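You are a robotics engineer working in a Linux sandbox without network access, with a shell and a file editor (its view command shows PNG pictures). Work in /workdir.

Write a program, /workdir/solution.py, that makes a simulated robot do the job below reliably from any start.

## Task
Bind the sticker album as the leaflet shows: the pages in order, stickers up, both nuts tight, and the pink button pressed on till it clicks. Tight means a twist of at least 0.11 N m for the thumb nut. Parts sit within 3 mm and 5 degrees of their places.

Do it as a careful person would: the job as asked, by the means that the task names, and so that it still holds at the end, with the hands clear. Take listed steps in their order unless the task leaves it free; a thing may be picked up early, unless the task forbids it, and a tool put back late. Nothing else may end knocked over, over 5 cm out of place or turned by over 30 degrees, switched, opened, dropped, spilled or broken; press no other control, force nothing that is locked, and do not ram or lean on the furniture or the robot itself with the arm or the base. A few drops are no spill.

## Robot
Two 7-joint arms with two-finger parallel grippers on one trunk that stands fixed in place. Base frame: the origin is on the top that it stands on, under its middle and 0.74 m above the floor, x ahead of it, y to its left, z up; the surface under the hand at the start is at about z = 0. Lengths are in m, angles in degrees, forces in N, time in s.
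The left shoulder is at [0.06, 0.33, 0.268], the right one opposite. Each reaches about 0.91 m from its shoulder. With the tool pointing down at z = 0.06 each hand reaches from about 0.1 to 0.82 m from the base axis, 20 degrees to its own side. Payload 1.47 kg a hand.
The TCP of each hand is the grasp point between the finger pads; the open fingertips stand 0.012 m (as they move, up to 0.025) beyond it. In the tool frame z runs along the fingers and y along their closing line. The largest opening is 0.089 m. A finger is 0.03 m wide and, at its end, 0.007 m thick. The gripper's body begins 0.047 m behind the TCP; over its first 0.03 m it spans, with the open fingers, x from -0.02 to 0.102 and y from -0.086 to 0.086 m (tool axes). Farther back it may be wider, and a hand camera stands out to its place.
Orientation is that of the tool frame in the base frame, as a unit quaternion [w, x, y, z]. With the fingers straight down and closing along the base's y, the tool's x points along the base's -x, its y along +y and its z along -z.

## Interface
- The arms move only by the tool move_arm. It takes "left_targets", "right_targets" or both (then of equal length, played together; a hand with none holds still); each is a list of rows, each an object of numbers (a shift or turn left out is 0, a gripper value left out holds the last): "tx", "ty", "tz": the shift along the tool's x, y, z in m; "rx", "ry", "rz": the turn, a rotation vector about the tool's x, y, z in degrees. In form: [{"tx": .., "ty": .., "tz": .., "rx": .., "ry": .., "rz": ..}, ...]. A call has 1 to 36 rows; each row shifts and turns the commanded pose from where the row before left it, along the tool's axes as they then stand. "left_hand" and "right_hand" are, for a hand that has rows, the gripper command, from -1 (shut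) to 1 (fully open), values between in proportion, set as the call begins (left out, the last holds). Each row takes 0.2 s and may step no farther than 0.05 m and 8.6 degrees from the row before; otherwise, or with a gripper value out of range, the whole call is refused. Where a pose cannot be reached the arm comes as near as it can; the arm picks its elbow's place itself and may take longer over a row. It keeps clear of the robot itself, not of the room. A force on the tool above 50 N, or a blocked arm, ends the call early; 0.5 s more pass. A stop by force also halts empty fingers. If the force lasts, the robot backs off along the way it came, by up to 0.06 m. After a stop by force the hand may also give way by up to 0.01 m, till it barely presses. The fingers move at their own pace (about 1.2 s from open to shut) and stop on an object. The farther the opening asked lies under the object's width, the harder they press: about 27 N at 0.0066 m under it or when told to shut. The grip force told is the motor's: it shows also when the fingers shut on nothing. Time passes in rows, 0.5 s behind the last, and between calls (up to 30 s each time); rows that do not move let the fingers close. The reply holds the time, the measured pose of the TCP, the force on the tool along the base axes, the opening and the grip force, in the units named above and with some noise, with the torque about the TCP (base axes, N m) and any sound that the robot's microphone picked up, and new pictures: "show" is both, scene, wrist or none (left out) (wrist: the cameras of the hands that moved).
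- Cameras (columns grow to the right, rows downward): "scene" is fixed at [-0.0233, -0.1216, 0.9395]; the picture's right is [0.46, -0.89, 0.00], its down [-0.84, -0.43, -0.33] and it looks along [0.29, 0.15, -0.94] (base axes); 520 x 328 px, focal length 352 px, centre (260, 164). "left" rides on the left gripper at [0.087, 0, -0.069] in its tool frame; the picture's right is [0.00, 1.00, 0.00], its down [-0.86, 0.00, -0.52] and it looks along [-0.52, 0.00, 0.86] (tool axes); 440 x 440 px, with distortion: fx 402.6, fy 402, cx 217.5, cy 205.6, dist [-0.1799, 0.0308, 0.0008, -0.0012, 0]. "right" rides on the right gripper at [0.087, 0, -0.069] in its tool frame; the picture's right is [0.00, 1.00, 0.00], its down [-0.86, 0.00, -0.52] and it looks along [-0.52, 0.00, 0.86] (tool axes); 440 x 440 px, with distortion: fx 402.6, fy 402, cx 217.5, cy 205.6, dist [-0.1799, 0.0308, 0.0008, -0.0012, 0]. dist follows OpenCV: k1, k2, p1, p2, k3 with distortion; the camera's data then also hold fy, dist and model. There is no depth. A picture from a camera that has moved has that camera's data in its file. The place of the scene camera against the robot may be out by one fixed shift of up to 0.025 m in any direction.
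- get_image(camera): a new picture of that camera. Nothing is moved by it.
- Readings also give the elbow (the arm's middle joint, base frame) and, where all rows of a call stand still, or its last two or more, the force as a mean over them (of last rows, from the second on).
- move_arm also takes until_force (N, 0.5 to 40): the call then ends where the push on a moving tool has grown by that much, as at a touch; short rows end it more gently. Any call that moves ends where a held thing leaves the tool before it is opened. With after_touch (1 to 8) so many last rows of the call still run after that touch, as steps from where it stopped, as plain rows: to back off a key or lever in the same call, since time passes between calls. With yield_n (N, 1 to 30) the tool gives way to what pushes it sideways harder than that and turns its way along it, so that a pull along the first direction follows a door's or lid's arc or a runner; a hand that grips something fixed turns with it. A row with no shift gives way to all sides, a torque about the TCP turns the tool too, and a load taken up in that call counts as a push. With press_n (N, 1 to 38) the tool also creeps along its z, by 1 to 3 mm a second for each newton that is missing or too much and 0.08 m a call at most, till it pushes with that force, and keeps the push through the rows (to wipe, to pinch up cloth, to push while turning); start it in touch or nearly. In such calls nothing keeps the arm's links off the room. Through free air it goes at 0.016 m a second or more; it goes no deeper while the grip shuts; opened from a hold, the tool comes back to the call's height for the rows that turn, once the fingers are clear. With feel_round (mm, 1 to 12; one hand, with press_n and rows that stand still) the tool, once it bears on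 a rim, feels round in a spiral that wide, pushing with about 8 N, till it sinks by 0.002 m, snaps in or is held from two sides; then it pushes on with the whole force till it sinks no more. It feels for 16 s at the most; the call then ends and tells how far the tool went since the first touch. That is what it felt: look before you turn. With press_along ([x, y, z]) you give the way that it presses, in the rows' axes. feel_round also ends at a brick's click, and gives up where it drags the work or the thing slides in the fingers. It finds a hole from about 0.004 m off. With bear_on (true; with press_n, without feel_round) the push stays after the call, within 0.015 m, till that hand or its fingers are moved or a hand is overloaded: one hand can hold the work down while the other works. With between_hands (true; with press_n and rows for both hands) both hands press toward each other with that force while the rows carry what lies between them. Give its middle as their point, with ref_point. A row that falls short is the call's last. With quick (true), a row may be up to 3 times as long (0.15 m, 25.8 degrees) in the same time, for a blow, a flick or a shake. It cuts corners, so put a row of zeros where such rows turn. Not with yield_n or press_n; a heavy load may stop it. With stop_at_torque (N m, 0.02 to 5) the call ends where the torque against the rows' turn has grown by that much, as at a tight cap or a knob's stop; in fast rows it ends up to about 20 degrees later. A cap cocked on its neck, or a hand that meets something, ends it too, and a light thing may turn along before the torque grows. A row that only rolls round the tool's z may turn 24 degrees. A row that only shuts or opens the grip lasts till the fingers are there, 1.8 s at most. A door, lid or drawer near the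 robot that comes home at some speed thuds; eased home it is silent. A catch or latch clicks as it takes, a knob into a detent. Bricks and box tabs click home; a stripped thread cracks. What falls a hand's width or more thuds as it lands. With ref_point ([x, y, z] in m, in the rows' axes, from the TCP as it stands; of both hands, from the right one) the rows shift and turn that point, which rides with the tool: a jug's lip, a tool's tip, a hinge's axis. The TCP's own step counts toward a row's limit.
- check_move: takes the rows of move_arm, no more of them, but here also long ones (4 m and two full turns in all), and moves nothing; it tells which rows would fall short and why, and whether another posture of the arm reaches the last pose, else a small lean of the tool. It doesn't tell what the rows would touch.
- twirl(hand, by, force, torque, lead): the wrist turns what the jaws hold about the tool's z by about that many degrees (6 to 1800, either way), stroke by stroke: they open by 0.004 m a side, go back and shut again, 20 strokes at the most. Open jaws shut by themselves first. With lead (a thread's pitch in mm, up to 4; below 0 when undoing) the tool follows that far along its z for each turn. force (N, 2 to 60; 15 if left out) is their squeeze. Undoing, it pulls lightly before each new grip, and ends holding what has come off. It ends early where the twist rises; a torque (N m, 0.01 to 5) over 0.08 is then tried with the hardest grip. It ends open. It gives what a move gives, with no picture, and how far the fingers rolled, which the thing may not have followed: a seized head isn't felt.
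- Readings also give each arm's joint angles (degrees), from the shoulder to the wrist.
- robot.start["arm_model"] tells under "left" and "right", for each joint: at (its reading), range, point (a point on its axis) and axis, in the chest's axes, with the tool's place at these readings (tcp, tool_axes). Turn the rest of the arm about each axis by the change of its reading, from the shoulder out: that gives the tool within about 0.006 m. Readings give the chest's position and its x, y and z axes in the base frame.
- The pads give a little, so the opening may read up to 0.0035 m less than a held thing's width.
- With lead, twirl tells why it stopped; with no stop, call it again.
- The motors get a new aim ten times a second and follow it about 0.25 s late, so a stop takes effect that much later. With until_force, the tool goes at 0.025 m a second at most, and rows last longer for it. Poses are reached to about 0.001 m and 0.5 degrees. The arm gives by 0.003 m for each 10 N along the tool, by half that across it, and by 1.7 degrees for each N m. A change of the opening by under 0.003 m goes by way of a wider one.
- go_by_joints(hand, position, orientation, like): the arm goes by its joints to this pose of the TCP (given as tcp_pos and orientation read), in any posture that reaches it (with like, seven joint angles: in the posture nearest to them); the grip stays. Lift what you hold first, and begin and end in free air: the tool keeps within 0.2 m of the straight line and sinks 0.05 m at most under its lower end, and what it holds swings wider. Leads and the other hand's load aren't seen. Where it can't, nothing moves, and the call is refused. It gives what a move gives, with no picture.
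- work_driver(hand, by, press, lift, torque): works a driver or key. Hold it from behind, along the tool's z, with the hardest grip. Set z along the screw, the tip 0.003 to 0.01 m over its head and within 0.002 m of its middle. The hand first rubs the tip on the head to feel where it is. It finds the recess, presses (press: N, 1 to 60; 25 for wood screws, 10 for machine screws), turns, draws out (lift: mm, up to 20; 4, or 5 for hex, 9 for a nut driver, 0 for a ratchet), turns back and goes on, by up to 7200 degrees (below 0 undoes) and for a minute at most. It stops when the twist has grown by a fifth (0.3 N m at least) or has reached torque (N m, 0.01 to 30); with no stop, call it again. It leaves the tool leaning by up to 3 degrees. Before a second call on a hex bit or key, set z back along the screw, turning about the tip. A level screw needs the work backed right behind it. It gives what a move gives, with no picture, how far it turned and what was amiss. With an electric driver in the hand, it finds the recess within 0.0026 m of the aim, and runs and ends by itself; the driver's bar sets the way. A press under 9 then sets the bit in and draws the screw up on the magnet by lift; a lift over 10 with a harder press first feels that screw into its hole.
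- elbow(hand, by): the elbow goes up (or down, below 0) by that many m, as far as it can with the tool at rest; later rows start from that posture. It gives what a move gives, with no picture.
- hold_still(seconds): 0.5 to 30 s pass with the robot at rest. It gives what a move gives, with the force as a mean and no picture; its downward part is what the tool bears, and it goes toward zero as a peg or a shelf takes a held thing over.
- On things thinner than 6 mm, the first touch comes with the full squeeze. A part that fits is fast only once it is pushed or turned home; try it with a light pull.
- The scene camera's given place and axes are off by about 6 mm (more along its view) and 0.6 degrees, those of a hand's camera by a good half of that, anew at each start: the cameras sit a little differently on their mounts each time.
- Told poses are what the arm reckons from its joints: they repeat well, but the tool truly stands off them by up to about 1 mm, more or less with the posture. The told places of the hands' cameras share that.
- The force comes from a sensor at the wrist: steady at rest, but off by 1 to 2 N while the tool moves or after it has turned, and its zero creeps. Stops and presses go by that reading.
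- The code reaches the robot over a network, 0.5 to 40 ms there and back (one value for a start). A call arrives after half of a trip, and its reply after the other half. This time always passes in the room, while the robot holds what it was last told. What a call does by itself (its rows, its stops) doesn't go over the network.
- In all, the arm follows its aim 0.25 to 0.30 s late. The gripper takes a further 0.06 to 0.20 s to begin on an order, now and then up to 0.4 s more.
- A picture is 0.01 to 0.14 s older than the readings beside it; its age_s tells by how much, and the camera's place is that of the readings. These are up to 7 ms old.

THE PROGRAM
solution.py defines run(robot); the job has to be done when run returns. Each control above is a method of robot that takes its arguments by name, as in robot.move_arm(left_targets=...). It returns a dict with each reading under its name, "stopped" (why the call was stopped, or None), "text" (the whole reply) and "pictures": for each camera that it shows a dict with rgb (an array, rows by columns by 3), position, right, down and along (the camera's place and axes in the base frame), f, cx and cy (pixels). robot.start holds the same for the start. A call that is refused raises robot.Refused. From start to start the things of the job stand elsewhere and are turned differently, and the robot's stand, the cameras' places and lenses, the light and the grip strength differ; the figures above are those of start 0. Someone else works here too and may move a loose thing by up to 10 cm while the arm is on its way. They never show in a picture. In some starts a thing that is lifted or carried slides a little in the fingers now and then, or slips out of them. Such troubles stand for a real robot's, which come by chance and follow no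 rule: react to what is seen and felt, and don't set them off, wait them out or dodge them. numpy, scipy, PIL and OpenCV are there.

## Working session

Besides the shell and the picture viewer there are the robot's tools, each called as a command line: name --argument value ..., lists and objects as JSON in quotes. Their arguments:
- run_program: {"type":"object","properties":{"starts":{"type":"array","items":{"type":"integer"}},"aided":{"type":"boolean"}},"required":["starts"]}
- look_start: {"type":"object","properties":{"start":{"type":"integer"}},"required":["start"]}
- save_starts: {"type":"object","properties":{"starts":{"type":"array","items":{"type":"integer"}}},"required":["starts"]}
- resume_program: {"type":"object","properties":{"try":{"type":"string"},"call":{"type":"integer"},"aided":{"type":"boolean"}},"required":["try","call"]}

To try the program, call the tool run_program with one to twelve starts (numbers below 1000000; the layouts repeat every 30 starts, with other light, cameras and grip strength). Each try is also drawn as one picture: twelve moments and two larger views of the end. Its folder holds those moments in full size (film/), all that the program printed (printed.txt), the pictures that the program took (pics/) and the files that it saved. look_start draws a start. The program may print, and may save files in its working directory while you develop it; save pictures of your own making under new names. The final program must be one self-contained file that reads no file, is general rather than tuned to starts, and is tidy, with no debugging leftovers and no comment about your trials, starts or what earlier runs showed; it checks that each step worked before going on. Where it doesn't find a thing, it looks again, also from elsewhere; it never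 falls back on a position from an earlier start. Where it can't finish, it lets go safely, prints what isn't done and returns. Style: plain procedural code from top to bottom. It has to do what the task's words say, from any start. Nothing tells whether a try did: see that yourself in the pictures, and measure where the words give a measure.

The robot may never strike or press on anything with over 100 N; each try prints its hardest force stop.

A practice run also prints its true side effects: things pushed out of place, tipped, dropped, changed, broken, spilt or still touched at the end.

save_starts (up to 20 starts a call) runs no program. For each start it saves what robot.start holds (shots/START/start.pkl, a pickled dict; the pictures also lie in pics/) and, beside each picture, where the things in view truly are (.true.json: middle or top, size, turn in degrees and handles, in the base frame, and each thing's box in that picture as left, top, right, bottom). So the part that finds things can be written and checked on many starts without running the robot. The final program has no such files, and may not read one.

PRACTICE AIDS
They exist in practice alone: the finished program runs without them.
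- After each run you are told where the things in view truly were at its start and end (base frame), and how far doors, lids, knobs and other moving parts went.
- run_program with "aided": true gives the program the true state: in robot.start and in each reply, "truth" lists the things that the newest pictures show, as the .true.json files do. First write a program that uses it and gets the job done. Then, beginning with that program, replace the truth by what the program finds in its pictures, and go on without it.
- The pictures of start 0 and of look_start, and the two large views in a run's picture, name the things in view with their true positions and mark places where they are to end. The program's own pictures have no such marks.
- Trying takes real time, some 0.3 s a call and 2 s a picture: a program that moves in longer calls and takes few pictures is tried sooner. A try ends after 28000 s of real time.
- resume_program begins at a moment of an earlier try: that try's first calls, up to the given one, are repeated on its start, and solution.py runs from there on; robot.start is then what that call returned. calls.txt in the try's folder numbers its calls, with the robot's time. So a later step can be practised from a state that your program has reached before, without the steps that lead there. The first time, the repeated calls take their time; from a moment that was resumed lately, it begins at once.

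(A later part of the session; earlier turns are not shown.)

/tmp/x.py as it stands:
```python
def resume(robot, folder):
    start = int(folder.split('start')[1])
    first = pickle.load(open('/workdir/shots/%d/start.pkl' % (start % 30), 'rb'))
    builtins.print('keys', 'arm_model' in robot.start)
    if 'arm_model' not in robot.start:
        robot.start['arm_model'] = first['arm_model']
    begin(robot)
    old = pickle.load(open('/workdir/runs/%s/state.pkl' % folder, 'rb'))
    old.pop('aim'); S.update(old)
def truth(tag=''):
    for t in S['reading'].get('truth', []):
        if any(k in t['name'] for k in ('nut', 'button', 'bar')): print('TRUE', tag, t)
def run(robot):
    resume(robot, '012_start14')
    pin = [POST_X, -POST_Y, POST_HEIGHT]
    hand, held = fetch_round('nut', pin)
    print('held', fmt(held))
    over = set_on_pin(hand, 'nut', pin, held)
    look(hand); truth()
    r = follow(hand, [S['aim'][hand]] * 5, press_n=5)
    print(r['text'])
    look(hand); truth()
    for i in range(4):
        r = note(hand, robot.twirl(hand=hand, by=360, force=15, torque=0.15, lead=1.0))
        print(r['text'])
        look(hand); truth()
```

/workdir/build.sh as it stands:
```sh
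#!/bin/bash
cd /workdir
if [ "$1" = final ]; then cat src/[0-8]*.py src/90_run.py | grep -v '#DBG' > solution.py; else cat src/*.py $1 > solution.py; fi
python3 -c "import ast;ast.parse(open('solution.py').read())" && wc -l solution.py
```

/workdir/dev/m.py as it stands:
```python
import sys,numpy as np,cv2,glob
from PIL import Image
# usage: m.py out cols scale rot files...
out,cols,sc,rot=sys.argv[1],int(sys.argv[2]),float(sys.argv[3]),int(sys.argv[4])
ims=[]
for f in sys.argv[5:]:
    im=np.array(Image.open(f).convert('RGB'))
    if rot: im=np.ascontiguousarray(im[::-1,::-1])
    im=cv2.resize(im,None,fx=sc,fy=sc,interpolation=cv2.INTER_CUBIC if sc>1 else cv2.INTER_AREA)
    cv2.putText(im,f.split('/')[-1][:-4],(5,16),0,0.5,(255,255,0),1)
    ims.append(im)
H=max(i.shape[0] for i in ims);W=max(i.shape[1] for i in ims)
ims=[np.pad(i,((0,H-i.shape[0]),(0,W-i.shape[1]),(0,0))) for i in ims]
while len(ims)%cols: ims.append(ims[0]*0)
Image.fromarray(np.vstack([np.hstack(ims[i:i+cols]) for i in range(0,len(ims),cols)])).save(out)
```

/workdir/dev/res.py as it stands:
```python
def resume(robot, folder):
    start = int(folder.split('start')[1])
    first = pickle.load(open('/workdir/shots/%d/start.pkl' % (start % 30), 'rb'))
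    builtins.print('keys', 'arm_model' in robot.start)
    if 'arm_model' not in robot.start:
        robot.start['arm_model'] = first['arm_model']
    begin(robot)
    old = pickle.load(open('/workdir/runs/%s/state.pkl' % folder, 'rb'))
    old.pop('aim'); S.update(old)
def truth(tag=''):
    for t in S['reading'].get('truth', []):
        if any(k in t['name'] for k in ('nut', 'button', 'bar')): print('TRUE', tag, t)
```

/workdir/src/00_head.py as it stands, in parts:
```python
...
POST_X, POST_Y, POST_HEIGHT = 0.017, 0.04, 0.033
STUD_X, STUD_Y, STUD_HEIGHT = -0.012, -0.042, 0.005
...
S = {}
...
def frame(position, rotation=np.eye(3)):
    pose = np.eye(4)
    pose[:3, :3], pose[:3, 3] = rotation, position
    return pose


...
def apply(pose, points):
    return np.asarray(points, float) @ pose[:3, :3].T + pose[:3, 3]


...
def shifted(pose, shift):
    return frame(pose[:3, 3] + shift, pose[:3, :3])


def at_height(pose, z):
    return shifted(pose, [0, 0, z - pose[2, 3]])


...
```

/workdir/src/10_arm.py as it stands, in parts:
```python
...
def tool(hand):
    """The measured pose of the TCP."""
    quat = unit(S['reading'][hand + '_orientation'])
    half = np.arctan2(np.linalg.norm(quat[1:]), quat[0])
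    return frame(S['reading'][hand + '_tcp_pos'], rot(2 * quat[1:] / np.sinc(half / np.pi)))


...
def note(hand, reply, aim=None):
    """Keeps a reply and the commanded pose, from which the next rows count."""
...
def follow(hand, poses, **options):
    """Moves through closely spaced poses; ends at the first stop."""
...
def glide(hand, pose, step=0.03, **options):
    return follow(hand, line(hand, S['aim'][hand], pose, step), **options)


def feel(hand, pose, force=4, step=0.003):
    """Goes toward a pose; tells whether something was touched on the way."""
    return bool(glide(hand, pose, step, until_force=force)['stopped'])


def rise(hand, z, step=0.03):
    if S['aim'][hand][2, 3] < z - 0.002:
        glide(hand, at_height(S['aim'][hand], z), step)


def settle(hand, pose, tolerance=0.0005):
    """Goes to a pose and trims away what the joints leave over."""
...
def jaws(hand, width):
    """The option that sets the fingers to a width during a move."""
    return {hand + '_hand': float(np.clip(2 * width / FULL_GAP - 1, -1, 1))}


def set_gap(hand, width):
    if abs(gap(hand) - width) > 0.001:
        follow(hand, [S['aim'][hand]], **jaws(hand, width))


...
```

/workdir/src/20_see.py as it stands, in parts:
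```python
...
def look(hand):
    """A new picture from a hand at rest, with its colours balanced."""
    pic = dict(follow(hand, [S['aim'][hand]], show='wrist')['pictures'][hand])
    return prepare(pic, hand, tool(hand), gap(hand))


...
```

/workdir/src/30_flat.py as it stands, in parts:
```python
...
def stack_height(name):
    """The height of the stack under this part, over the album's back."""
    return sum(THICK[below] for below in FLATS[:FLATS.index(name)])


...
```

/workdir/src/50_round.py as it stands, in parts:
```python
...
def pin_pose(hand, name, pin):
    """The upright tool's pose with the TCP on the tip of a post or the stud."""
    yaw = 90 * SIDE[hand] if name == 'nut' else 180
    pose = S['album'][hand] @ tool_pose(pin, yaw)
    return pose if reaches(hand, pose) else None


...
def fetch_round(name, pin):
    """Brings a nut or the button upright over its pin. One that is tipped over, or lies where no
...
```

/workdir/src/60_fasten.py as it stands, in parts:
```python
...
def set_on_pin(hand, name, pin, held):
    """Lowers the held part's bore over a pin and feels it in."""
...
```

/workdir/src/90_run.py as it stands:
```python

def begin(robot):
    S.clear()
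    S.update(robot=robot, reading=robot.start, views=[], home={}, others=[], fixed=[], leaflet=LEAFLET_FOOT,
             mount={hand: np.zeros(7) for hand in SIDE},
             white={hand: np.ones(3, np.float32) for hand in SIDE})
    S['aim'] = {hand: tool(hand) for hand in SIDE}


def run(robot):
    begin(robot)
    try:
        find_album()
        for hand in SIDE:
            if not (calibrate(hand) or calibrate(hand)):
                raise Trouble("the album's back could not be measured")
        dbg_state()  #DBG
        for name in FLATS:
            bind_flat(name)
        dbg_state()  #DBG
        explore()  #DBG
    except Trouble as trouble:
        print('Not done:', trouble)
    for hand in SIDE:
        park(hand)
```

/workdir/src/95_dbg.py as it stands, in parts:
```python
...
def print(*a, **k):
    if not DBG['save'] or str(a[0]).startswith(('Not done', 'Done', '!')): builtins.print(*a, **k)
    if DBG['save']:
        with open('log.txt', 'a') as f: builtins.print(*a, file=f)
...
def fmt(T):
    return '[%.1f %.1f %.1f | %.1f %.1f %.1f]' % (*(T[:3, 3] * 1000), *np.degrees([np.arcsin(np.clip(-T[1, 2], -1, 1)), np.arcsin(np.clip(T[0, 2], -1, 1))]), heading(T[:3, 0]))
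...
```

View /workdir/out/a.png

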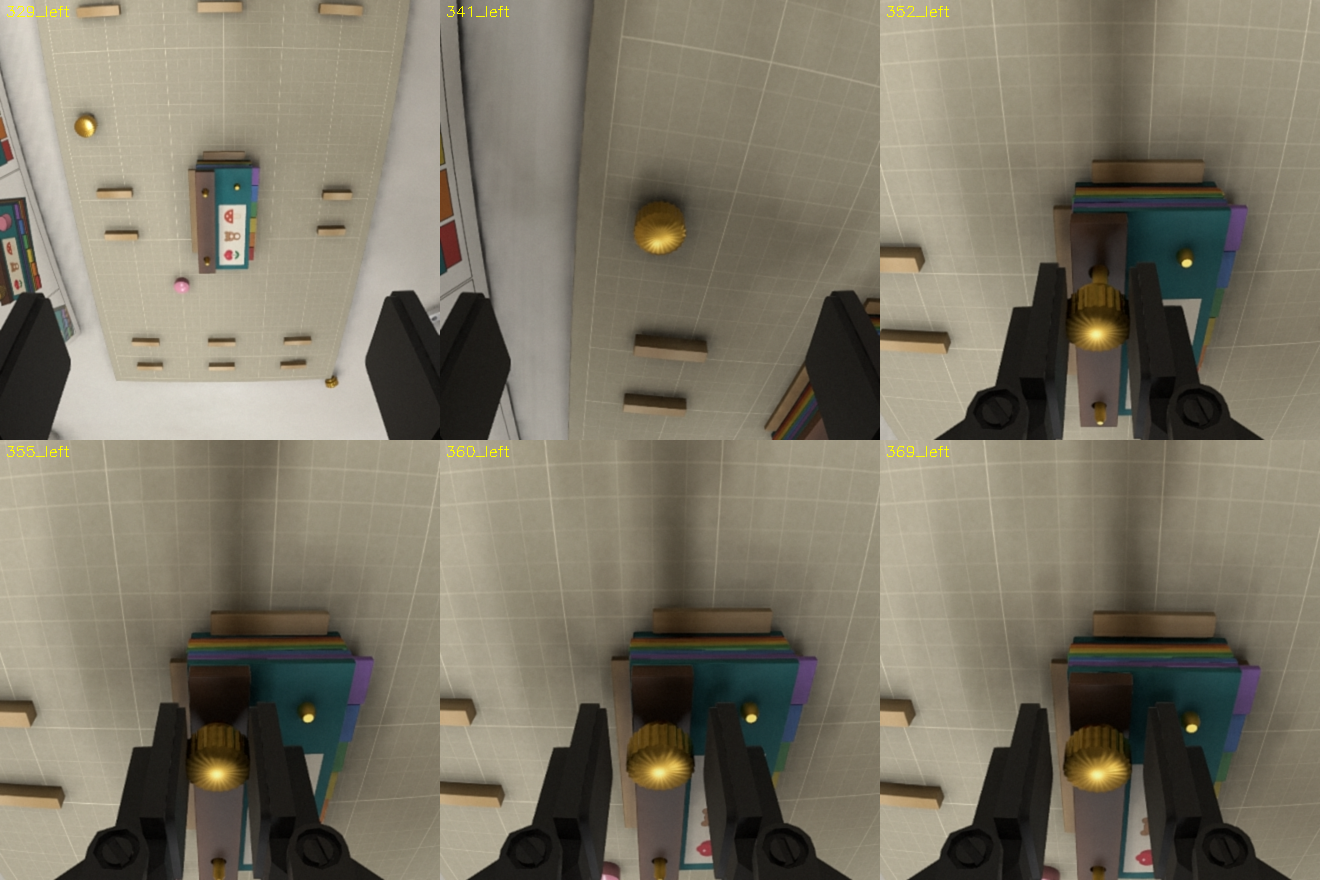

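```bash
cd /workdir; cat > dev/x2.py <<'EOF'
def run(robot):
    resume(robot, '012_start14')
    hand = 'left'
    for i in range(4):
        r = note(hand, robot.twirl(hand=hand, by=720, force=15, torque=0.16, lead=0.8))
        print('KEYS', {k: v for k, v in r.items() if not k.startswith(('left', 'right', 'chest', 'pictures', 'text', 'truth'))}, r['left_torque'])
        look(hand); truth()
        if r['stopped']: break
    r = note(hand, robot.twirl(hand=hand, by=90, force=15, torque=0.16, lead=0.8))
    print('KEYS', {k: v for k, v in r.items() if not k.startswith(('left', 'right', 'chest', 'pictures', 'text', 'truth'))}, r['left_torque'])
    look(hand); truth()
    S['fixed'].append(apply(S['album'][hand], [POST_X, -POST_Y, 0.03]))
    rise(hand, 0.1)
    pin = [STUD_X, STUD_Y, stack_height('bar') + STUD_HEIGHT]
    hand, held = fetch_round('button', pin)
    print('held', fmt(held))
    over = set_on_pin(hand, 'button', pin, held)
    look(hand); truth()
    for f in (5, 10, 15, 20, 30):
        r = follow(hand, [S['aim'][hand]] * 5, press_n=f)
        print('KEYS', {k: v for k, v in r.items() if not k.startswith(('left', 'right', 'chest', 'pictures', 'text', 'truth'))}, r['left_torque'])
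        look(hand); truth()
    set_gap(hand, 0.028)
    rise(hand, 0.1)
    look(hand); truth()
EOF
cat dev/res.py dev/x2.py > /tmp/x.py; ./build.sh /tmp/x.py; tail -2 runs/013_start14/calls.txt
```

```text
1401 solution.py
320 544.2 s twirl
321 545.0 s move_arm
```

resume_program --try "013_start14" --call 321 --aided true

```text
start 14: the program ran to its end; ended at 693 s after 54 calls; force stops 0; side effects: none; picture: runs/014_start14/film.png
truly, at the start (base frame, m): sticker page middle [0.372, -0.114, 0.018], turned -90.0 degrees; sticker page middle [0.471, 0.336, 0.018], turned -90.0 degrees; sticker page middle [0.272, -0.114, 0.018], turned -90.0 degrees; sticker page middle [0.271, 0.336, 0.018], turned -90.0 degrees; sticker page middle [0.472, -0.114, 0.018], turned -90.0 degrees; sticker page middle [0.371, 0.336, 0.018], turned -90.0 degrees; album cover middle [0.482, 0.111, 0.021], turned -90.0 degrees; spine bar middle [0.257, 0.111, 0.02], turned -90.0 degrees; thumb nut middle [0.499, 0.012, 0.016], turned 33.0 degrees; thumb nut middle [0.211, 0.412, 0.009], turned -2.0 degrees; press button middle [0.421, 0.208, 0.015], turned 100.0 degrees; album back middle [0.372, 0.111, 0.027], turned -90.0 degrees; cream project board middle [0.372, 0.111, 0.009], turned -90.0 degrees; sticker album leaflet middle [0.669, 0.1, 0.133], turned -88.0 degrees; ball of twine middle [0.712, -0.399, 0.035], turned 90.0 degrees
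truly, at the end (base frame, m): sticker page middle [0.369, 0.111, 0.014], turned -89.0 degrees; sticker page middle [0.369, 0.11, 0.017], turned -90.0 degrees; sticker page middle [0.369, 0.11, 0.019], turned -90.0 degrees; sticker page middle [0.368, 0.11, 0.022], turned -89.0 degrees; sticker page middle [0.369, 0.11, 0.024], turned -90.0 degrees; sticker page middle [0.369, 0.111, 0.027], turned -90.0 degrees; album cover middle [0.372, 0.111, 0.031], turned -90.0 degrees; spine bar middle [0.389, 0.111, 0.034], turned -91.0 degrees; thumb nut middle [0.389, 0.071, 0.043], turned -86.0 degrees; thumb nut middle [0.211, 0.412, 0.009], turned -3.0 degrees; press button middle [0.36, 0.069, 0.036], turned 113.0 degrees; album back middle [0.372, 0.111, 0.027], turned -90.0 degrees; cream project board middle [0.372, 0.111, 0.009], turned -90.0 degrees; sticker album leaflet middle [0.669, 0.1, 0.133], turned -88.0 degrees; ball of twine middle [0.712, -0.399, 0.035], turned 90.0 degrees
keys True
```

```bash
cd /workdir; cut -c1-420 runs/014_start14/log.txt | grep -v "travel\|look<\|'spine bar\|0.412, 0.009" | head -150
```

```text
  .1 595s l run<<module> [387.5 70.7 62.7] y90 s3 e None F [-0.1, 0.0, -0.1] g28.4/0 el0.29 J4,7=141,-45 fingers rolled: 720.0 ; strokes: 6
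KEYS {'stopped': None, 'clock': 594.7, 'fingers rolled': 720.0, 'strokes': 6} [0.0, -0.02, 0.01]
  PIC 1
TRUE  {'name': 'thumb nut', 'centre': [0.388, 0.071, 0.043], 'size': [0.019, 0.019, 0.013], 'yaw': -45.0, 'tilt': 0, 'foot_top_z': [0.037, 0.05]}
TRUE  {'name': 'press button', 'centre': [0.421, 0.208, 0.015], 'size': [0.018, 0.018, 0.012], 'yaw': 100.0, 'tilt': 0, 'foot_top_z': [0.009, 0.021]}
  .3 610s l run<<module> [388.4 69.4 63.1] y115 s2 e None F [-0.1, -0.2, -0.1] g28.4/0 el0.29 J4,7=140,-21 fingers rolled: 26.0 ; strokes: 2 ; stopped: the twist at the wrist rose to the torque asked for
KEYS {'stopped': 'the twist at the wrist rose to the torque asked for', 'clock': 609.5, 'fingers rolled': 26.0, 'strokes': 2} [0.02, -0.01, -0.02]
  PIC 2
TRUE  {'name': 'thumb nut', 'centre': [0.388, 0.071, 0.043], 'size': [0.019, 0.019, 0.013], 'yaw': -80.0, 'tilt': 0, 'foot_top_z': [0.037, 0.05]}
TRUE  {'name': 'press button', 'centre': [0.421, 0.208, 0.015], 'size': [0.018, 0.018, 0.012], 'yaw': 100.0, 'tilt': 0, 'foot_top_z': [0.009, 0.021]}
  .5 622s l run<<module> [388.7 69.6 63.0] y108 s2 e None F [-0.1, 0.0, -0.3] g28.4/0 el0.29 J4,7=140,-28 fingers rolled: 1.0 ; strokes: 2 ; stopped: the twist at the wrist rose to the torque asked for
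KEYS {'stopped': 'the twist at the wrist rose to the torque asked for', 'clock': 622.5, 'fingers rolled': 1.0, 'strokes': 2} [0.0, -0.03, -0.01]
  PIC 3
TRUE  {'name': 'thumb nut', 'centre': [0.389, 0.071, 0.043], 'size': [0.019, 0.019, 0.013], 'yaw': -86.0, 'tilt': 0, 'foot_top_z': [0.037, 0.05]}
TRUE  {'name': 'press button', 'centre': [0.421, 0.208, 0.015], 'size': [0.018, 0.018, 0.012], 'yaw': 100.0, 'tilt': 0, 'foot_top_z': [0.009, 0.021]}
  .7 624s l rise<run [388.4 69.1 100.3] y108 s2 e [-0.3 -0.5  0.3] F [0.0, 0.0, -0.5] g28.9/0 el0.30 J4,7=139,-32 
  .8 626s l set_gap<sightings [388.4 69.1 100.1] y108 s2 e [-0.3 -0.5  0.1] F [0.0, 0.1, -0.4] g88.8/0 el0.30 J4,7=139,-32 
  PIC 4
  .12 632s l swing<park [449.6 511.3 380.5] y90 s0 e [-0.4  1.   0.5] F [0.2, 0.0, -0.1] g88.8/0 el0.34 J4,7=101,-113 
  PIC 5
  .15 638s r swing<park [450.1 -339.9 379.9] y-90 s0 e [ 0.1  0.1 -0.1] F [-0.4, -0.4, -0.1] g88.8/0 el-0.33 J4,7=109,-91 
  PIC 6
  PIC 7
  PIC 8
ROUND button [6, 7, 8] [421.8 206.6  15.5] tilt 3 to -68 err 0.12 cost 0.4 next (np.float64(12.4), 59) [1.0, 1.0, 1.0]
PLAN button -4.73 left yaw 165 lean 0 put None held [ 0.   0.  19.5] left 0
  .27 657s l set_gap<fetch_round [421.1 206.9 80.2] y116 s0 e [-0.3  0.1  0.2] F [0.2, -0.1, -0.2] g26.5/0 el0.32 J4,7=146,-45 
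  .31 663s l settle<grip_round [421.7 206.1 53.4] y165 s0 e [-0.1 -0.5  0.4] F [0.1, -0.1, -0.2] g26.5/0 el0.31 J4,7=147,5 
  .32 663s l settle<grip_round [421.9 206.9 53.5] y165 s0 e [0.1 0.3 0.5] F [0.1, 0.2, -0.3] g26.5/0 el0.31 J4,7=147,5 
  .33 666s l feel<grip_round [421.9 206.6 34.8] y165 s0 e [ 0.1  0.  -0.2] F [0.0, 0.0, 0.2] g26.5/0 el0.31 J4,7=147,6 
  .34 667s l set_gap<grip_round [421.9 206.6 34.8] y165 s0 e [ 0.1  0.  -0.2] F [-0.1, 0.0, 0.2] g18.1/28 el0.31 J4,7=147,6 
  .35 668s l rise<grip_round [421.8 206.9 47.0] y165 s0 e [0.  0.3 0.2] F [0.1, 0.1, -0.2] g18.1/28 el0.31 J4,7=147,5 
  .36 669s l rise<carry_low [422.4 206.3 74.5] y165 s0 e [ 0.6 -0.3  0.5] F [0.2, 0.0, -0.4] g18.1/27 el0.31 J4,7=146,4 
  .37 672s l carry_low<fetch_round [360.1 67.6 90.2] y180 s0 e [-0.7  0.1 -0.6] F [0.0, 0.1, 0.0] g18.1/27 el0.30 J4,7=142,41 
held [-0.0 0.0 19.3 | 0.0 -0.1 -180.0]
  .38 673s l settle<set_on_pin [360.8 67.9 65.5] y-180 s0 e [-0.1  0.4 -0.3] F [-0.1, 0.2, -0.2] g18.1/28 el0.29 J4,7=143,43 
  PIC 9
  .40 677s l feel<set_on_pin [360.7 68.1 56.3] y-180 s0 e [-0.2  0.6  0. ] F [0.1, -0.3, 0.3] g18.1/28 el0.29 J4,7=144,44 heard: snap ; stopped in row 12 (left hand): the force on the tool changed by as much as was asked; the commanded pose now lies on the row's line, as far along as the tool got
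ONPIN True -5.473568325465999
  PIC 10
TRUE  {'name': 'thumb nut', 'centre': [0.389, 0.071, 0.043], 'size': [0.019, 0.019, 0.013], 'yaw': -86.0, 'tilt': 0, 'foot_top_z': [0.037, 0.05]}
TRUE  {'name': 'press button', 'centre': [0.36, 0.069, 0.037], 'size': [0.018, 0.018, 0.012], 'yaw': 113.0, 'tilt': 1, 'foot_top_z': [0.031, 0.043]}
  .42 679s l run<<module> [360.7 68.1 56.3] y-180 s0 e None F [-0.9, 0.3, 2.7] g18.1/28 el0.29 J4,7=144,44 
KEYS {'stopped': None, 'clock': 679.1} [0.1, 0.03, 0.01]
  PIC 11
TRUE  {'name': 'thumb nut', 'centre': [0.389, 0.071, 0.043], 'size': [0.019, 0.019, 0.013], 'yaw': -86.0, 'tilt': 0, 'foot_top_z': [0.037, 0.05]}
TRUE  {'name': 'press button', 'centre': [0.36, 0.069, 0.037], 'size': [0.018, 0.018, 0.012], 'yaw': 113.0, 'tilt': 1, 'foot_top_z': [0.031, 0.043]}
  .44 682s l run<<module> [360.8 68.1 56.3] y-180 s0 e None F [-3.7, 2.6, 10.5] g18.1/28 el0.29 J4,7=144,44 
KEYS {'stopped': None, 'clock': 681.5} [0.14, 0.1, 0.0]
  PIC 12
TRUE  {'name': 'thumb nut', 'centre': [0.389, 0.071, 0.043], 'size': [0.019, 0.019, 0.013], 'yaw': -86.0, 'tilt': 0, 'foot_top_z': [0.037, 0.05]}
TRUE  {'name': 'press button', 'centre': [0.36, 0.069, 0.037], 'size': [0.018, 0.018, 0.012], 'yaw': 113.0, 'tilt': 1, 'foot_top_z': [0.031, 0.043]}
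  .46 684s l run<<module> [360.8 68.0 56.2] y-180 s0 e None F [-5.5, 4.3, 15.5] g18.1/28 el0.29 J4,7=143,44 
KEYS {'stopped': None, 'clock': 683.9} [0.17, 0.16, 0.02]
  PIC 13
TRUE  {'name': 'thumb nut', 'centre': [0.389, 0.071, 0.043], 'size': [0.019, 0.019, 0.013], 'yaw': -86.0, 'tilt': 0, 'foot_top_z': [0.037, 0.05]}
TRUE  {'name': 'press button', 'centre': [0.36, 0.069, 0.037], 'size': [0.018, 0.018, 0.012], 'yaw': 113.0, 'tilt': 1, 'foot_top_z': [0.031, 0.043]}
  .48 686s l run<<module> [360.9 67.9 56.2] y-180 s0 e None F [-7.5, 5.8, 20.6] g18.1/28 el0.29 J4,7=143,44 
KEYS {'stopped': None, 'clock': 686.3} [0.2, 0.17, 0.02]
  PIC 14
TRUE  {'name': 'thumb nut', 'centre': [0.389, 0.071, 0.043], 'size': [0.019, 0.019, 0.013], 'yaw': -86.0, 'tilt': 0, 'foot_top_z': [0.037, 0.05]}
TRUE  {'name': 'press button', 'centre': [0.36, 0.069, 0.037], 'size': [0.018, 0.018, 0.012], 'yaw': 113.0, 'tilt': 1, 'foot_top_z': [0.031, 0.043]}
  .50 689s l run<<module> [361.0 67.8 56.1] y180 s0 e None F [-10.9, 9.1, 30.7] g18.1/28 el0.29 J4,7=143,44 
KEYS {'stopped': None, 'clock': 688.7} [0.24, 0.29, 0.01]
  PIC 15
TRUE  {'name': 'thumb nut', 'centre': [0.389, 0.071, 0.043], 'size': [0.019, 0.019, 0.013], 'yaw': -86.0, 'tilt': 0, 'foot_top_z': [0.037, 0.05]}
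TRUE  {'name': 'press button', 'centre': [0.36, 0.069, 0.037], 'size': [0.018, 0.018, 0.012], 'yaw': 113.0, 'tilt': 1, 'foot_top_z': [0.031, 0.042]}
  .52 692s l set_gap<run [360.9 67.9 56.3] y-180 s0 e [-0.1  0.1  0.2] F [0.1, -0.1, 0.1] g28.1/0 el0.29 J4,7=144,44 heard: pop
  .53 693s l rise<run [360.4 67.6 88.4] y-180 s0 e [ -0.6  -0.2 -11.6] F [0.1, -0.1, -0.3] g28.1/0 el0.30 J4,7=143,41 
  PIC 16
TRUE  {'name': 'thumb nut', 'centre': [0.389, 0.071, 0.043], 'size': [0.019, 0.019, 0.013], 'yaw': -86.0, 'tilt': 0, 'foot_top_z': [0.037, 0.05]}
TRUE  {'name': 'press button', 'centre': [0.36, 0.069, 0.036], 'size': [0.018, 0.018, 0.012], 'yaw': 113.0, 'tilt': 0, 'foot_top_z': [0.031, 0.042]}
```

```bash
cd /workdir; grep -n "^  \.\(39\|4[0-9]\|5[0-9]\) " runs/014_start14/log.txt | cut -c1-260; tail -20 runs/014_start14/calls.txt; cat runs/014_start14/printed.txt | head; cd runs/014_start14/pics; ls *.png | tail -9; python3 /workdir/dev/m.py /workdir/out/a.png 2 1.3 0 $(ls *.png | tail -8 | sed -n '1p;2p;7p;8p')
```

```text
65:  .39 674s l look<set_on_pin [361.0 67.6 65.7] y-180 s0 e [ 0.1  0.1 -0.1] F [0.1, 0.1, 0.0] g18.1/27 el0.29 J4,7=143,43 
67:  .40 677s l feel<set_on_pin [360.7 68.1 56.3] y-180 s0 e [-0.2  0.6  0. ] F [0.1, -0.3, 0.3] g18.1/28 el0.29 J4,7=144,44 heard: snap ; stopped in row 12 (left hand): the force on the tool changed by as much as was asked; the commanded pose now lies on the 
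69:  .41 678s l look<run [360.7 68.1 56.3] y-180 s0 e [-0.2  0.6  0. ] F [0.1, -0.4, 0.3] g18.1/28 el0.29 J4,7=144,44 
75:  .42 679s l run<<module> [360.7 68.1 56.3] y-180 s0 e None F [-0.9, 0.3, 2.7] g18.1/28 el0.29 J4,7=144,44 
77:  .43 680s l look<run [360.7 68.1 56.3] y-180 s0 e [0. 0. 0.] F [-0.7, 0.3, 2.7] g18.1/27 el0.29 J4,7=144,44 
83:  .44 682s l run<<module> [360.8 68.1 56.3] y-180 s0 e None F [-3.7, 2.6, 10.5] g18.1/28 el0.29 J4,7=144,44 
85:  .45 682s l look<run [360.8 68.1 56.3] y-180 s0 e [0. 0. 0.] F [-3.6, 2.6, 10.4] g18.1/28 el0.29 J4,7=144,44 
91:  .46 684s l run<<module> [360.8 68.0 56.2] y-180 s0 e None F [-5.5, 4.3, 15.5] g18.1/28 el0.29 J4,7=143,44 
93:  .47 685s l look<run [360.8 68.0 56.2] y-180 s0 e [0. 0. 0.] F [-5.6, 4.3, 15.5] g18.1/28 el0.29 J4,7=144,44 
99:  .48 686s l run<<module> [360.9 67.9 56.2] y-180 s0 e None F [-7.5, 5.8, 20.6] g18.1/28 el0.29 J4,7=143,44 
101:  .49 687s l look<run [360.9 67.9 56.2] y-180 s0 e [0. 0. 0.] F [-7.4, 5.8, 20.5] g18.1/28 el0.29 J4,7=143,44 
107:  .50 689s l run<<module> [361.0 67.8 56.1] y180 s0 e None F [-10.9, 9.1, 30.7] g18.1/28 el0.29 J4,7=143,44 
109:  .51 690s l look<run [361.0 67.8 56.1] y180 s0 e [0. 0. 0.] F [-10.9, 9.0, 30.5] g18.1/28 el0.29 J4,7=143,44 
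115:  .52 692s l set_gap<run [360.9 67.9 56.3] y-180 s0 e [-0.1  0.1  0.2] F [0.1, -0.1, 0.1] g28.1/0 el0.29 J4,7=144,44 heard: pop
116:  .53 693s l rise<run [360.4 67.6 88.4] y-180 s0 e [ -0.6  -0.2 -11.6] F [0.1, -0.1, -0.3] g28.1/0 el0.30 J4,7=143,41 
117:  .54 693s l look<run [360.6 67.6 88.2] y-180 s0 e [ 0.2  0.  -0.2] F [0.1, -0.3, -0.3] g28.1/0 el0.30 J4,7=143,42 
356 668.1 s move_arm
357 669.3 s move_arm
358 671.7 s move_arm
359 672.9 s move_arm
360 673.7 s move_arm
361 676.7 s move_arm
362 677.5 s move_arm
363 679.1 s move_arm
364 679.9 s move_arm
365 681.5 s move_arm
366 682.3 s move_arm
367 683.9 s move_arm
368 684.7 s move_arm
369 686.3 s move_arm
370 687.1 s move_arm
371 688.7 s move_arm
372 689.5 s move_arm
373 691.6 s move_arm
374 692.6 s move_arm
375 693.4 s move_arm
keys True
399_left.png
413_left.png
415_left.png
417_left.png
419_left.png
421_left.png
423_left.png
425_left.png
428_left.png
```

View /workdir/out/a.png

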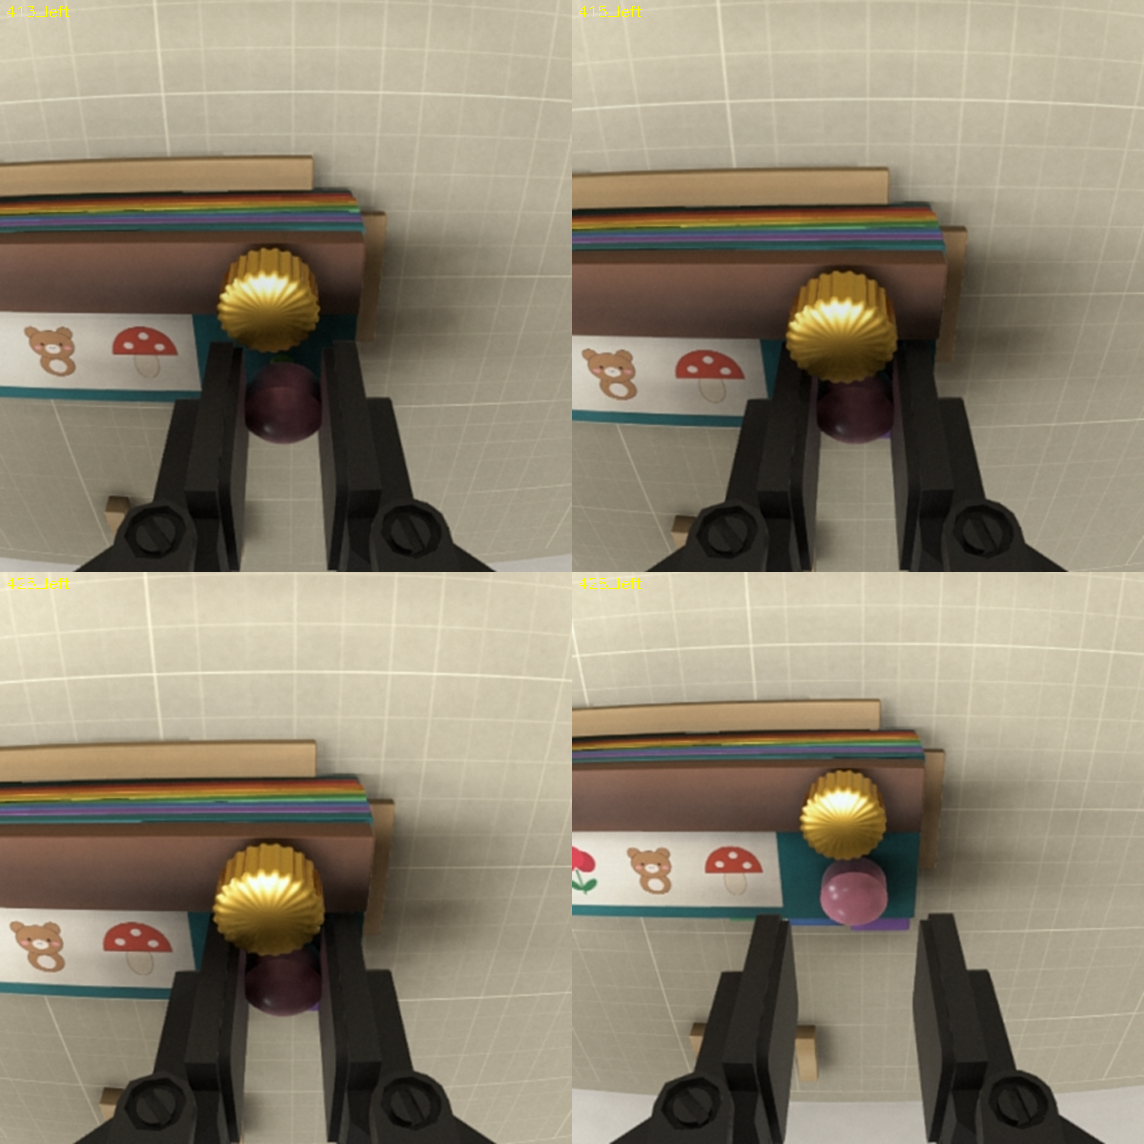

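```bash
cd /workdir; cat > dev/x2.py <<'EOF'
def keys(r): print('KEYS', {k: v for k, v in r.items() if not k.startswith(('left', 'right', 'chest', 'pictures', 'text', 'truth'))}, r['left_torque'])
def run(robot):
    resume(robot, '012_start14')
    hand = 'left'
    pin = [STUD_X, STUD_Y, stack_height('bar') + STUD_HEIGHT]
    top = pin_pose(hand, 'button', pin)
    low = at_height(top, 0.0563)
    def pull():
        glide(hand, at_height(top, 0.08), **jaws(hand, 0.028))
        settle(hand, at_height(top, 0.062)); feel(hand, at_height(top, 0.057), 3, 0.001)
        set_gap(hand, 0.008)
        for i in range(8):
            keys(glide(hand, shifted(S['aim'][hand], [0, 0, 0.0005])))
        look(hand); truth()
        keys(glide(hand, at_height(top, 0.055), 0.001, until_force=6))
        keys(glide(hand, S['aim'][hand], **jaws(hand, 0.028)))
        rise(hand, 0.08)
    pull()
    set_gap(hand, 0)
    settle(hand, at_height(top, 0.072))
    for f in (3, 8, 15):
        keys(glide(hand, at_height(top, 0.06), 0.001, until_force=f))
        keys(glide(hand, at_height(top, 0.072), 0.004))
    rise(hand, 0.08)
    pull()
EOF
cat dev/res.py dev/x2.py > /tmp/x.py; ./build.sh /tmp/x.py
```

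```text
1401 solution.py
```

resume_program --try "014_start14" --call 375 --aided true

```text
start 14: the program ran to its end; ended at 747 s after 51 calls; force stops 0; side effects: none; picture: runs/015_start14/film.png
truly, at the start (base frame, m): sticker page middle [0.372, -0.114, 0.018], turned -90.0 degrees; sticker page middle [0.471, 0.336, 0.018], turned -90.0 degrees; sticker page middle [0.272, -0.114, 0.018], turned -90.0 degrees; sticker page middle [0.271, 0.336, 0.018], turned -90.0 degrees; sticker page middle [0.472, -0.114, 0.018], turned -90.0 degrees; sticker page middle [0.371, 0.336, 0.018], turned -90.0 degrees; album cover middle [0.482, 0.111, 0.021], turned -90.0 degrees; spine bar middle [0.257, 0.111, 0.02], turned -90.0 degrees; thumb nut middle [0.499, 0.012, 0.016], turned 33.0 degrees; thumb nut middle [0.211, 0.412, 0.009], turned -2.0 degrees; press button middle [0.421, 0.208, 0.015], turned 100.0 degrees; album back middle [0.372, 0.111, 0.027], turned -90.0 degrees; cream project board middle [0.372, 0.111, 0.009], turned -90.0 degrees; sticker album leaflet middle [0.669, 0.1, 0.133], turned -88.0 degrees; ball of twine middle [0.712, -0.399, 0.035], turned 90.0 degrees
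truly, at the end (base frame, m): sticker page middle [0.368, 0.111, 0.014], turned -89.0 degrees; sticker page middle [0.369, 0.11, 0.017], turned -90.0 degrees; sticker page middle [0.368, 0.11, 0.019], turned -90.0 degrees; sticker page middle [0.368, 0.11, 0.022], turned -89.0 degrees; sticker page middle [0.369, 0.11, 0.024], turned -90.0 degrees; sticker page middle [0.369, 0.11, 0.027], turned -90.0 degrees; album cover middle [0.372, 0.11, 0.031], turned -90.0 degrees; spine bar middle [0.389, 0.111, 0.034], turned -91.0 degrees; thumb nut middle [0.389, 0.07, 0.043], turned -86.0 degrees; thumb nut middle [0.211, 0.412, 0.009], turned -4.0 degrees; press button middle [0.36, 0.068, 0.037], turned 113.0 degrees; album back middle [0.372, 0.11, 0.027], turned -90.0 degrees; cream project board middle [0.372, 0.111, 0.009], turned -90.0 degrees; sticker album leaflet middle [0.669, 0.1, 0.133], turned -88.0 degrees; ball of twine middle [0.712, -0.399, 0.035], turned 90.0 degrees
keys True
```

```bash
cd /workdir; cut -c1-220 runs/015_start14/log.txt | grep -v "travel\|'spine bar\|thumb nut\|KEYS {'stopped': None, 'clock': [0-9.]*}"; grep KEYS runs/015_start14/log.txt | grep -i "snap\|pop" | head -3
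```

```text
  .1 694s l pull<run [361.7 67.7 80.1] y-180 s0 e [0.9 0.2 0.1] F [0.2, -0.2, -0.1] g28.1/0 el0.29 J4,7=143,41 
  .2 695s l settle<pull [361.4 67.8 61.7] y-180 s0 e [ 0.6  0.3 -0.3] F [0.1, -0.3, -0.1] g28.1/0 el0.29 J4,7=143,43 
  .3 696s l settle<pull [361.1 68.0 62.5] y-180 s0 e [0.3 0.5 0.5] F [-0.1, -0.3, -0.1] g28.1/0 el0.29 J4,7=143,43 
  .4 697s l settle<pull [361.2 67.9 62.5] y-180 s0 e [0.4 0.4 0.5] F [0.0, -0.2, 0.0] g28.1/0 el0.29 J4,7=143,43 
  .5 698s l settle<pull [360.3 66.7 61.6] y-180 s0 e [-0.5 -0.8 -0.4] F [0.2, 0.0, 0.0] g28.1/0 el0.29 J4,7=143,43 
  .6 698s l settle<pull [361.1 68.0 62.5] y-180 s0 e [0.3 0.5 0.5] F [0.1, -0.2, -0.1] g28.1/0 el0.29 J4,7=143,43 
  .7 699s l settle<pull [360.4 66.5 61.3] y-180 s0 e [-0.4 -1.  -0.7] F [0.0, -0.3, -0.1] g28.1/0 el0.29 J4,7=143,43 
  .8 701s l feel<pull [360.5 67.7 56.8] y-180 s0 e [-0.3  0.2 -0.2] F [0.0, 0.0, 0.1] g28.1/0 el0.29 J4,7=143,44 
  .9 702s l set_gap<pull [360.9 67.2 56.8] y-180 s0 e [ 0.1 -0.3 -0.2] F [0.2, 0.8, 0.5] g18.1/25 el0.29 J4,7=143,44 heard: snap
  .10 703s l pull<run [360.9 67.2 56.8] y-180 s0 e [ 0.1 -0.3 -0.7] F [0.2, 0.7, 0.5] g18.1/25 el0.29 J4,7=143,44 
  .11 703s l pull<run [360.7 67.3 57.2] y-180 s0 e [-0.1 -0.2 -0.8] F [0.0, 0.1, 0.1] g18.1/25 el0.29 J4,7=143,43 
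  .12 704s l pull<run [360.4 67.4 57.6] y-180 s0 e [-0.4 -0.1 -0.9] F [0.4, 0.2, -0.2] g18.1/25 el0.29 J4,7=143,43 
  .13 705s l pull<run [360.4 67.4 58.0] y-180 s0 e [-0.4 -0.1 -1. ] F [0.1, 0.1, -0.1] g18.1/25 el0.29 J4,7=143,43 
  .14 706s l pull<run [360.7 67.4 58.5] y-180 s0 e [-0.1 -0.1 -1. ] F [0.2, 0.0, -0.2] g18.1/25 el0.29 J4,7=143,43 
  .15 706s l pull<run [360.6 67.4 59.0] y-180 s0 e [-0.2 -0.1 -1. ] F [0.2, 0.1, -1.7] g18.1/24 el0.29 J4,7=143,43 
  .16 707s l pull<run [360.4 67.5 59.7] y-180 s0 e [-0.4  0.  -0.8] F [0.0, 0.1, -1.7] g18.1/25 el0.29 J4,7=143,43 
  .17 708s l pull<run [360.6 67.5 60.2] y-180 s0 e [-0.2  0.  -0.8] F [0.0, 0.2, -1.7] g17.5/25 el0.29 J4,7=143,43 
  .18 709s l look<pull [360.7 67.5 60.2] y-180 s0 e [-0.1  0.  -0.8] F [0.1, 0.3, -1.5] g17.5/25 el0.29 J4,7=143,43 
  PIC 1
TRUE  {'name': 'press button', 'centre': [0.36, 0.068, 0.04], 'size': [0.018, 0.018, 0.012], 'yaw': 113.0, 'tilt': 0, 'foot_top_z': [0.034, 0.046]}
  .19 711s l pull<run [360.5 67.3 56.7] y-180 s0 e [-0.3 -0.2 -0. ] F [-0.1, 0.1, 0.5] g17.5/25 el0.29 J4,7=143,44 stopped in row 7 (left hand): the force on the tool changed by as much as was asked; the commanded pose n
KEYS {'stopped': "stopped in row 7 (left hand): the force on the tool changed by as much as was asked; the commanded pose now lies on the row's line, as far along as the tool got", 'clock': 711.1, 'stopped in row 7 (left
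  .20 713s l pull<run [360.5 67.3 56.6] y-180 s0 e [-0.3 -0.2 -0.1] F [-0.1, 0.1, 0.2] g28.1/0 el0.29 J4,7=143,44 
  .21 713s l rise<pull [360.0 67.0 79.7] y-180 s0 e [-0.8 -0.5 -0.3] F [0.0, 0.0, 0.0] g28.1/0 el0.29 J4,7=143,42 
  .22 715s l set_gap<run [360.2 67.0 79.7] y-180 s0 e [-0.6 -0.5 -0.3] F [0.1, -0.2, 0.1] g0.0/23 el0.29 J4,7=143,42 
  .23 715s l settle<run [360.5 66.7 72.3] y-180 s0 e [-0.3 -0.8  0.3] F [0.1, 0.1, 0.3] g0.0/23 el0.29 J4,7=143,42 
  .24 716s l settle<run [361.2 68.4 72.2] y-180 s0 e [0.4 0.9 0.2] F [0.0, 0.2, 0.3] g0.0/23 el0.29 J4,7=143,42 
  .25 717s l settle<run [360.4 66.8 72.0] y-180 s0 e [-0.4 -0.7  0. ] F [0.1, 0.0, 0.1] g0.0/23 el0.29 J4,7=143,42 
  .26 718s l settle<run [361.7 67.4 72.0] y-180 s0 e [ 0.9 -0.1  0. ] F [0.0, 0.2, -0.1] g0.0/23 el0.29 J4,7=143,42 
  .27 718s l settle<run [360.6 66.9 71.9] y-180 s0 e [-0.2 -0.6 -0.1] F [0.0, 0.2, 0.2] g0.0/23 el0.29 J4,7=143,42 
  .28 719s l settle<run [360.3 68.0 71.9] y-180 s0 e [-0.5  0.5 -0.1] F [-0.1, -0.1, 0.1] g0.0/22 el0.29 J4,7=143,42 
  .29 721s l run<<module> [360.5 67.5 67.1] y-180 s0 e [-0.3  0.  -0. ] F [0.0, 0.0, 0.4] g0.0/22 el0.29 J4,7=143,42 stopped in row 7 (left hand): the force on the tool changed by as much as was asked; the commanded pose
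KEYS {'stopped': "stopped in row 7 (left hand): the force on the tool changed by as much as was asked; the commanded pose now lies on the row's line, as far along as the tool got", 'clock': 721.2, 'stopped in row 7 (left
  .30 722s l run<<module> [360.3 67.9 71.6] y-180 s0 e [-0.5  0.4 -0.4] F [0.1, 0.1, 0.0] g0.0/23 el0.29 J4,7=143,42 
  .31 725s l run<<module> [360.8 67.8 67.1] y-180 s0 e [-0.   0.3  0. ] F [-0.1, 0.1, 1.1] g0.0/22 el0.29 J4,7=143,42 stopped in row 9 (left hand): the force on the tool changed by as much as was asked; the commanded pos
KEYS {'stopped': "stopped in row 9 (left hand): the force on the tool changed by as much as was asked; the commanded pose now lies on the row's line, as far along as the tool got", 'clock': 724.6, 'stopped in row 9 (left
  .32 726s l run<<module> [360.7 67.8 71.9] y-180 s0 e [-0.1  0.3 -0.1] F [-0.3, -0.2, 0.1] g0.0/23 el0.29 J4,7=143,42 
  .33 729s l run<<module> [360.8 67.6 66.8] y-180 s0 e [-0.   0.1  0. ] F [-0.2, 0.6, 1.3] g0.0/22 el0.29 J4,7=143,42 stopped in row 12 (left hand): the force on the tool changed by as much as was asked; the commanded po
KEYS {'stopped': "stopped in row 12 (left hand): the force on the tool changed by as much as was asked; the commanded pose now lies on the row's line, as far along as the tool got", 'clock': 728.6, 'stopped in row 12 (le
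  .34 730s l run<<module> [361.1 67.7 72.4] y-180 s0 e [0.3 0.2 0.4] F [0.2, 0.1, -0.1] g0.0/22 el0.29 J4,7=143,42 
  .35 730s l rise<run [360.5 67.8 79.8] y-180 s0 e [-0.3  0.3 -0.2] F [0.0, 0.0, 0.0] g0.0/23 el0.29 J4,7=143,41 
  .36 732s l pull<run [360.4 67.9 79.8] y-180 s0 e [-0.4  0.4 -0.2] F [0.0, 0.1, -0.1] g28.1/0 el0.29 J4,7=143,41 
  .37 733s l settle<pull [360.7 67.9 61.9] y-180 s0 e [-0.1  0.4 -0.1] F [0.2, 0.2, -0.1] g28.1/0 el0.29 J4,7=143,43 
  .38 734s l feel<pull [361.0 67.7 56.9] y-180 s0 e [ 0.2  0.2 -0.1] F [-0.1, -0.1, 0.0] g28.1/0 el0.29 J4,7=143,43 
  .39 736s l set_gap<pull [361.1 67.6 57.1] y-179 s0 e [0.3 0.1 0.1] F [0.2, -0.3, 0.2] g17.5/25 el0.29 J4,7=143,44 
  .40 736s l pull<run [361.1 67.6 57.1] y-179 s0 e [ 0.3  0.1 -0.4] F [0.3, -0.4, 0.2] g17.5/25 el0.29 J4,7=143,44 
  .41 737s l pull<run [360.8 67.9 57.6] y-179 s0 e [-0.   0.4 -0.4] F [0.0, -0.1, 0.0] g17.5/25 el0.29 J4,7=143,44 
  .42 738s l pull<run [360.9 67.8 58.1] y-179 s0 e [ 0.1  0.3 -0.4] F [-0.1, -0.1, -0.1] g17.5/24 el0.29 J4,7=143,44 
  .43 739s l pull<run [360.8 67.7 58.6] y-179 s0 e [-0.   0.2 -0.4] F [0.0, -0.1, -0.2] g17.5/24 el0.29 J4,7=143,44 
  .44 740s l pull<run [360.8 67.7 59.1] y-179 s0 e [-0.   0.2 -0.4] F [0.0, 0.0, -0.2] g17.5/25 el0.29 J4,7=143,44 
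  .45 740s l pull<run [360.7 67.9 59.5] y-179 s0 e [-0.1  0.4 -0.5] F [0.1, 0.1, -1.4] g17.5/25 el0.29 J4,7=143,44 
  .46 741s l pull<run [360.7 67.8 60.0] y-179 s0 e [-0.1  0.3 -0.5] F [0.1, 0.1, -1.5] g17.5/26 el0.29 J4,7=143,43 
  .47 742s l pull<run [361.1 67.6 60.5] y-179 s0 e [ 0.3  0.1 -0.5] F [0.1, 0.1, -1.6] g17.5/25 el0.29 J4,7=143,43 
  .48 743s l look<pull [361.1 67.6 60.5] y-179 s0 e [ 0.3  0.1 -0.5] F [0.1, 0.1, -1.4] g17.5/25 el0.29 J4,7=143,43 
  PIC 2
TRUE  {'name': 'press button', 'centre': [0.36, 0.068, 0.04], 'size': [0.018, 0.018, 0.012], 'yaw': 113.0, 'tilt': 0, 'foot_top_z': [0.034, 0.046]}
  .49 745s l pull<run [360.8 67.5 57.2] y-179 s0 e [-0.  0.  0.] F [-0.1, -0.1, 0.2] g17.5/25 el0.29 J4,7=143,44 stopped in row 7 (left hand): the force on the tool changed by as much as was asked; the commanded pose now
KEYS {'stopped': "stopped in row 7 (left hand): the force on the tool changed by as much as was asked; the commanded pose now lies on the row's line, as far along as the tool got", 'clock': 744.9, 'stopped in row 7 (left
  .50 746s l pull<run [360.8 67.5 57.1] y-179 s0 e [-0.   0.  -0.1] F [-0.2, -0.1, 0.0] g28.1/0 el0.29 J4,7=143,44 
  .51 747s l rise<pull [360.7 67.4 80.2] y-179 s0 e [-0.1 -0.1  0.2] F [0.1, 0.1, 0.1] g28.1/0 el0.29 J4,7=143,42 
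```

```bash
cd /workdir; cat > dev/x2.py <<'EOF'
def keys(r): print('KEYS', {k: v for k, v in r.items() if not k.startswith(('left', 'right', 'chest', 'pictures', 'text', 'truth'))})
def run(robot):
    resume(robot, '012_start14')
    hand = 'left'
    pin = [POST_X, -POST_Y, POST_HEIGHT]
    over = pin_pose(hand, 'nut', pin) @ frame([0, 0, -0.0252])
    for off in ((0, 0), (0.001, 0), (0, 0.002), (0.003, 0), (0, -0.004), (0.005, 0.005)):
        print('OFFSET', off)
        p = shifted(over, [*off, 0])
        settle(hand, shifted(p, [0, 0, 0.004]))
        feel(hand, shifted(p, [0, 0, -0.008]), 3, 0.001)
        print('SUNK %.1f' % ((over[2, 3] - tool(hand)[2, 3]) * 1000))
        keys(follow(hand, [S['aim'][hand]] * 5, press_n=6, feel_round=4))
        print('SUNK %.1f' % ((over[2, 3] - tool(hand)[2, 3]) * 1000))
        feel(hand, shifted(S['aim'][hand], [0, 0, -0.003]), 1, 0.001)
        look(hand); truth()
        glide(hand, at_height(S['aim'][hand], over[2, 3] + 0.006), 0.002)
EOF
cat dev/res.py dev/x2.py > /tmp/x.py; ./build.sh /tmp/x.py
```

```text
1393 solution.py
```

resume_program --try "013_start14" --call 307 --aided true

```text
start 14: the program ran to its end; ended at 573 s after 52 calls; force stops 0; side effects: album nut0 is still touched; picture: runs/016_start14/film.png
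truly, at the start (base frame, m): sticker page middle [0.372, -0.114, 0.018], turned -90.0 degrees; sticker page middle [0.471, 0.336, 0.018], turned -90.0 degrees; sticker page middle [0.272, -0.114, 0.018], turned -90.0 degrees; sticker page middle [0.271, 0.336, 0.018], turned -90.0 degrees; sticker page middle [0.472, -0.114, 0.018], turned -90.0 degrees; sticker page middle [0.371, 0.336, 0.018], turned -90.0 degrees; album cover middle [0.482, 0.111, 0.021], turned -90.0 degrees; spine bar middle [0.257, 0.111, 0.02], turned -90.0 degrees; thumb nut middle [0.499, 0.012, 0.016], turned 33.0 degrees; thumb nut middle [0.211, 0.412, 0.009], turned -2.0 degrees; press button middle [0.421, 0.208, 0.015], turned 100.0 degrees; album back middle [0.372, 0.111, 0.027], turned -90.0 degrees; cream project board middle [0.372, 0.111, 0.009], turned -90.0 degrees; sticker album leaflet middle [0.669, 0.1, 0.133], turned -88.0 degrees; ball of twine middle [0.712, -0.399, 0.035], turned 90.0 degrees
truly, at the end (base frame, m): sticker page middle [0.368, 0.11, 0.014], turned -90.0 degrees; sticker page middle [0.368, 0.11, 0.017], turned -90.0 degrees; sticker page middle [0.368, 0.11, 0.019], turned -90.0 degrees; sticker page middle [0.368, 0.109, 0.021], turned -89.0 degrees; sticker page middle [0.368, 0.11, 0.024], turned -90.0 degrees; sticker page middle [0.368, 0.11, 0.026], turned -90.0 degrees; album cover middle [0.372, 0.11, 0.031], turned -90.0 degrees; spine bar middle [0.389, 0.11, 0.034], turned -90.0 degrees; thumb nut middle [0.393, 0.084, 0.065], turned -47.0 degrees; thumb nut middle [0.211, 0.412, 0.009], turned -4.0 degrees; press button middle [0.421, 0.208, 0.015], turned 100.0 degrees; album back middle [0.371, 0.11, 0.027], turned -90.0 degrees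; cream project board middle [0.372, 0.111, 0.009], turned -90.0 degrees; sticker album leaflet middle [0.669, 0.1, 0.133], turned -88.0 degrees; ball of twine middle [0.712, -0.399, 0.035], turned 90.0 degrees
keys True
```

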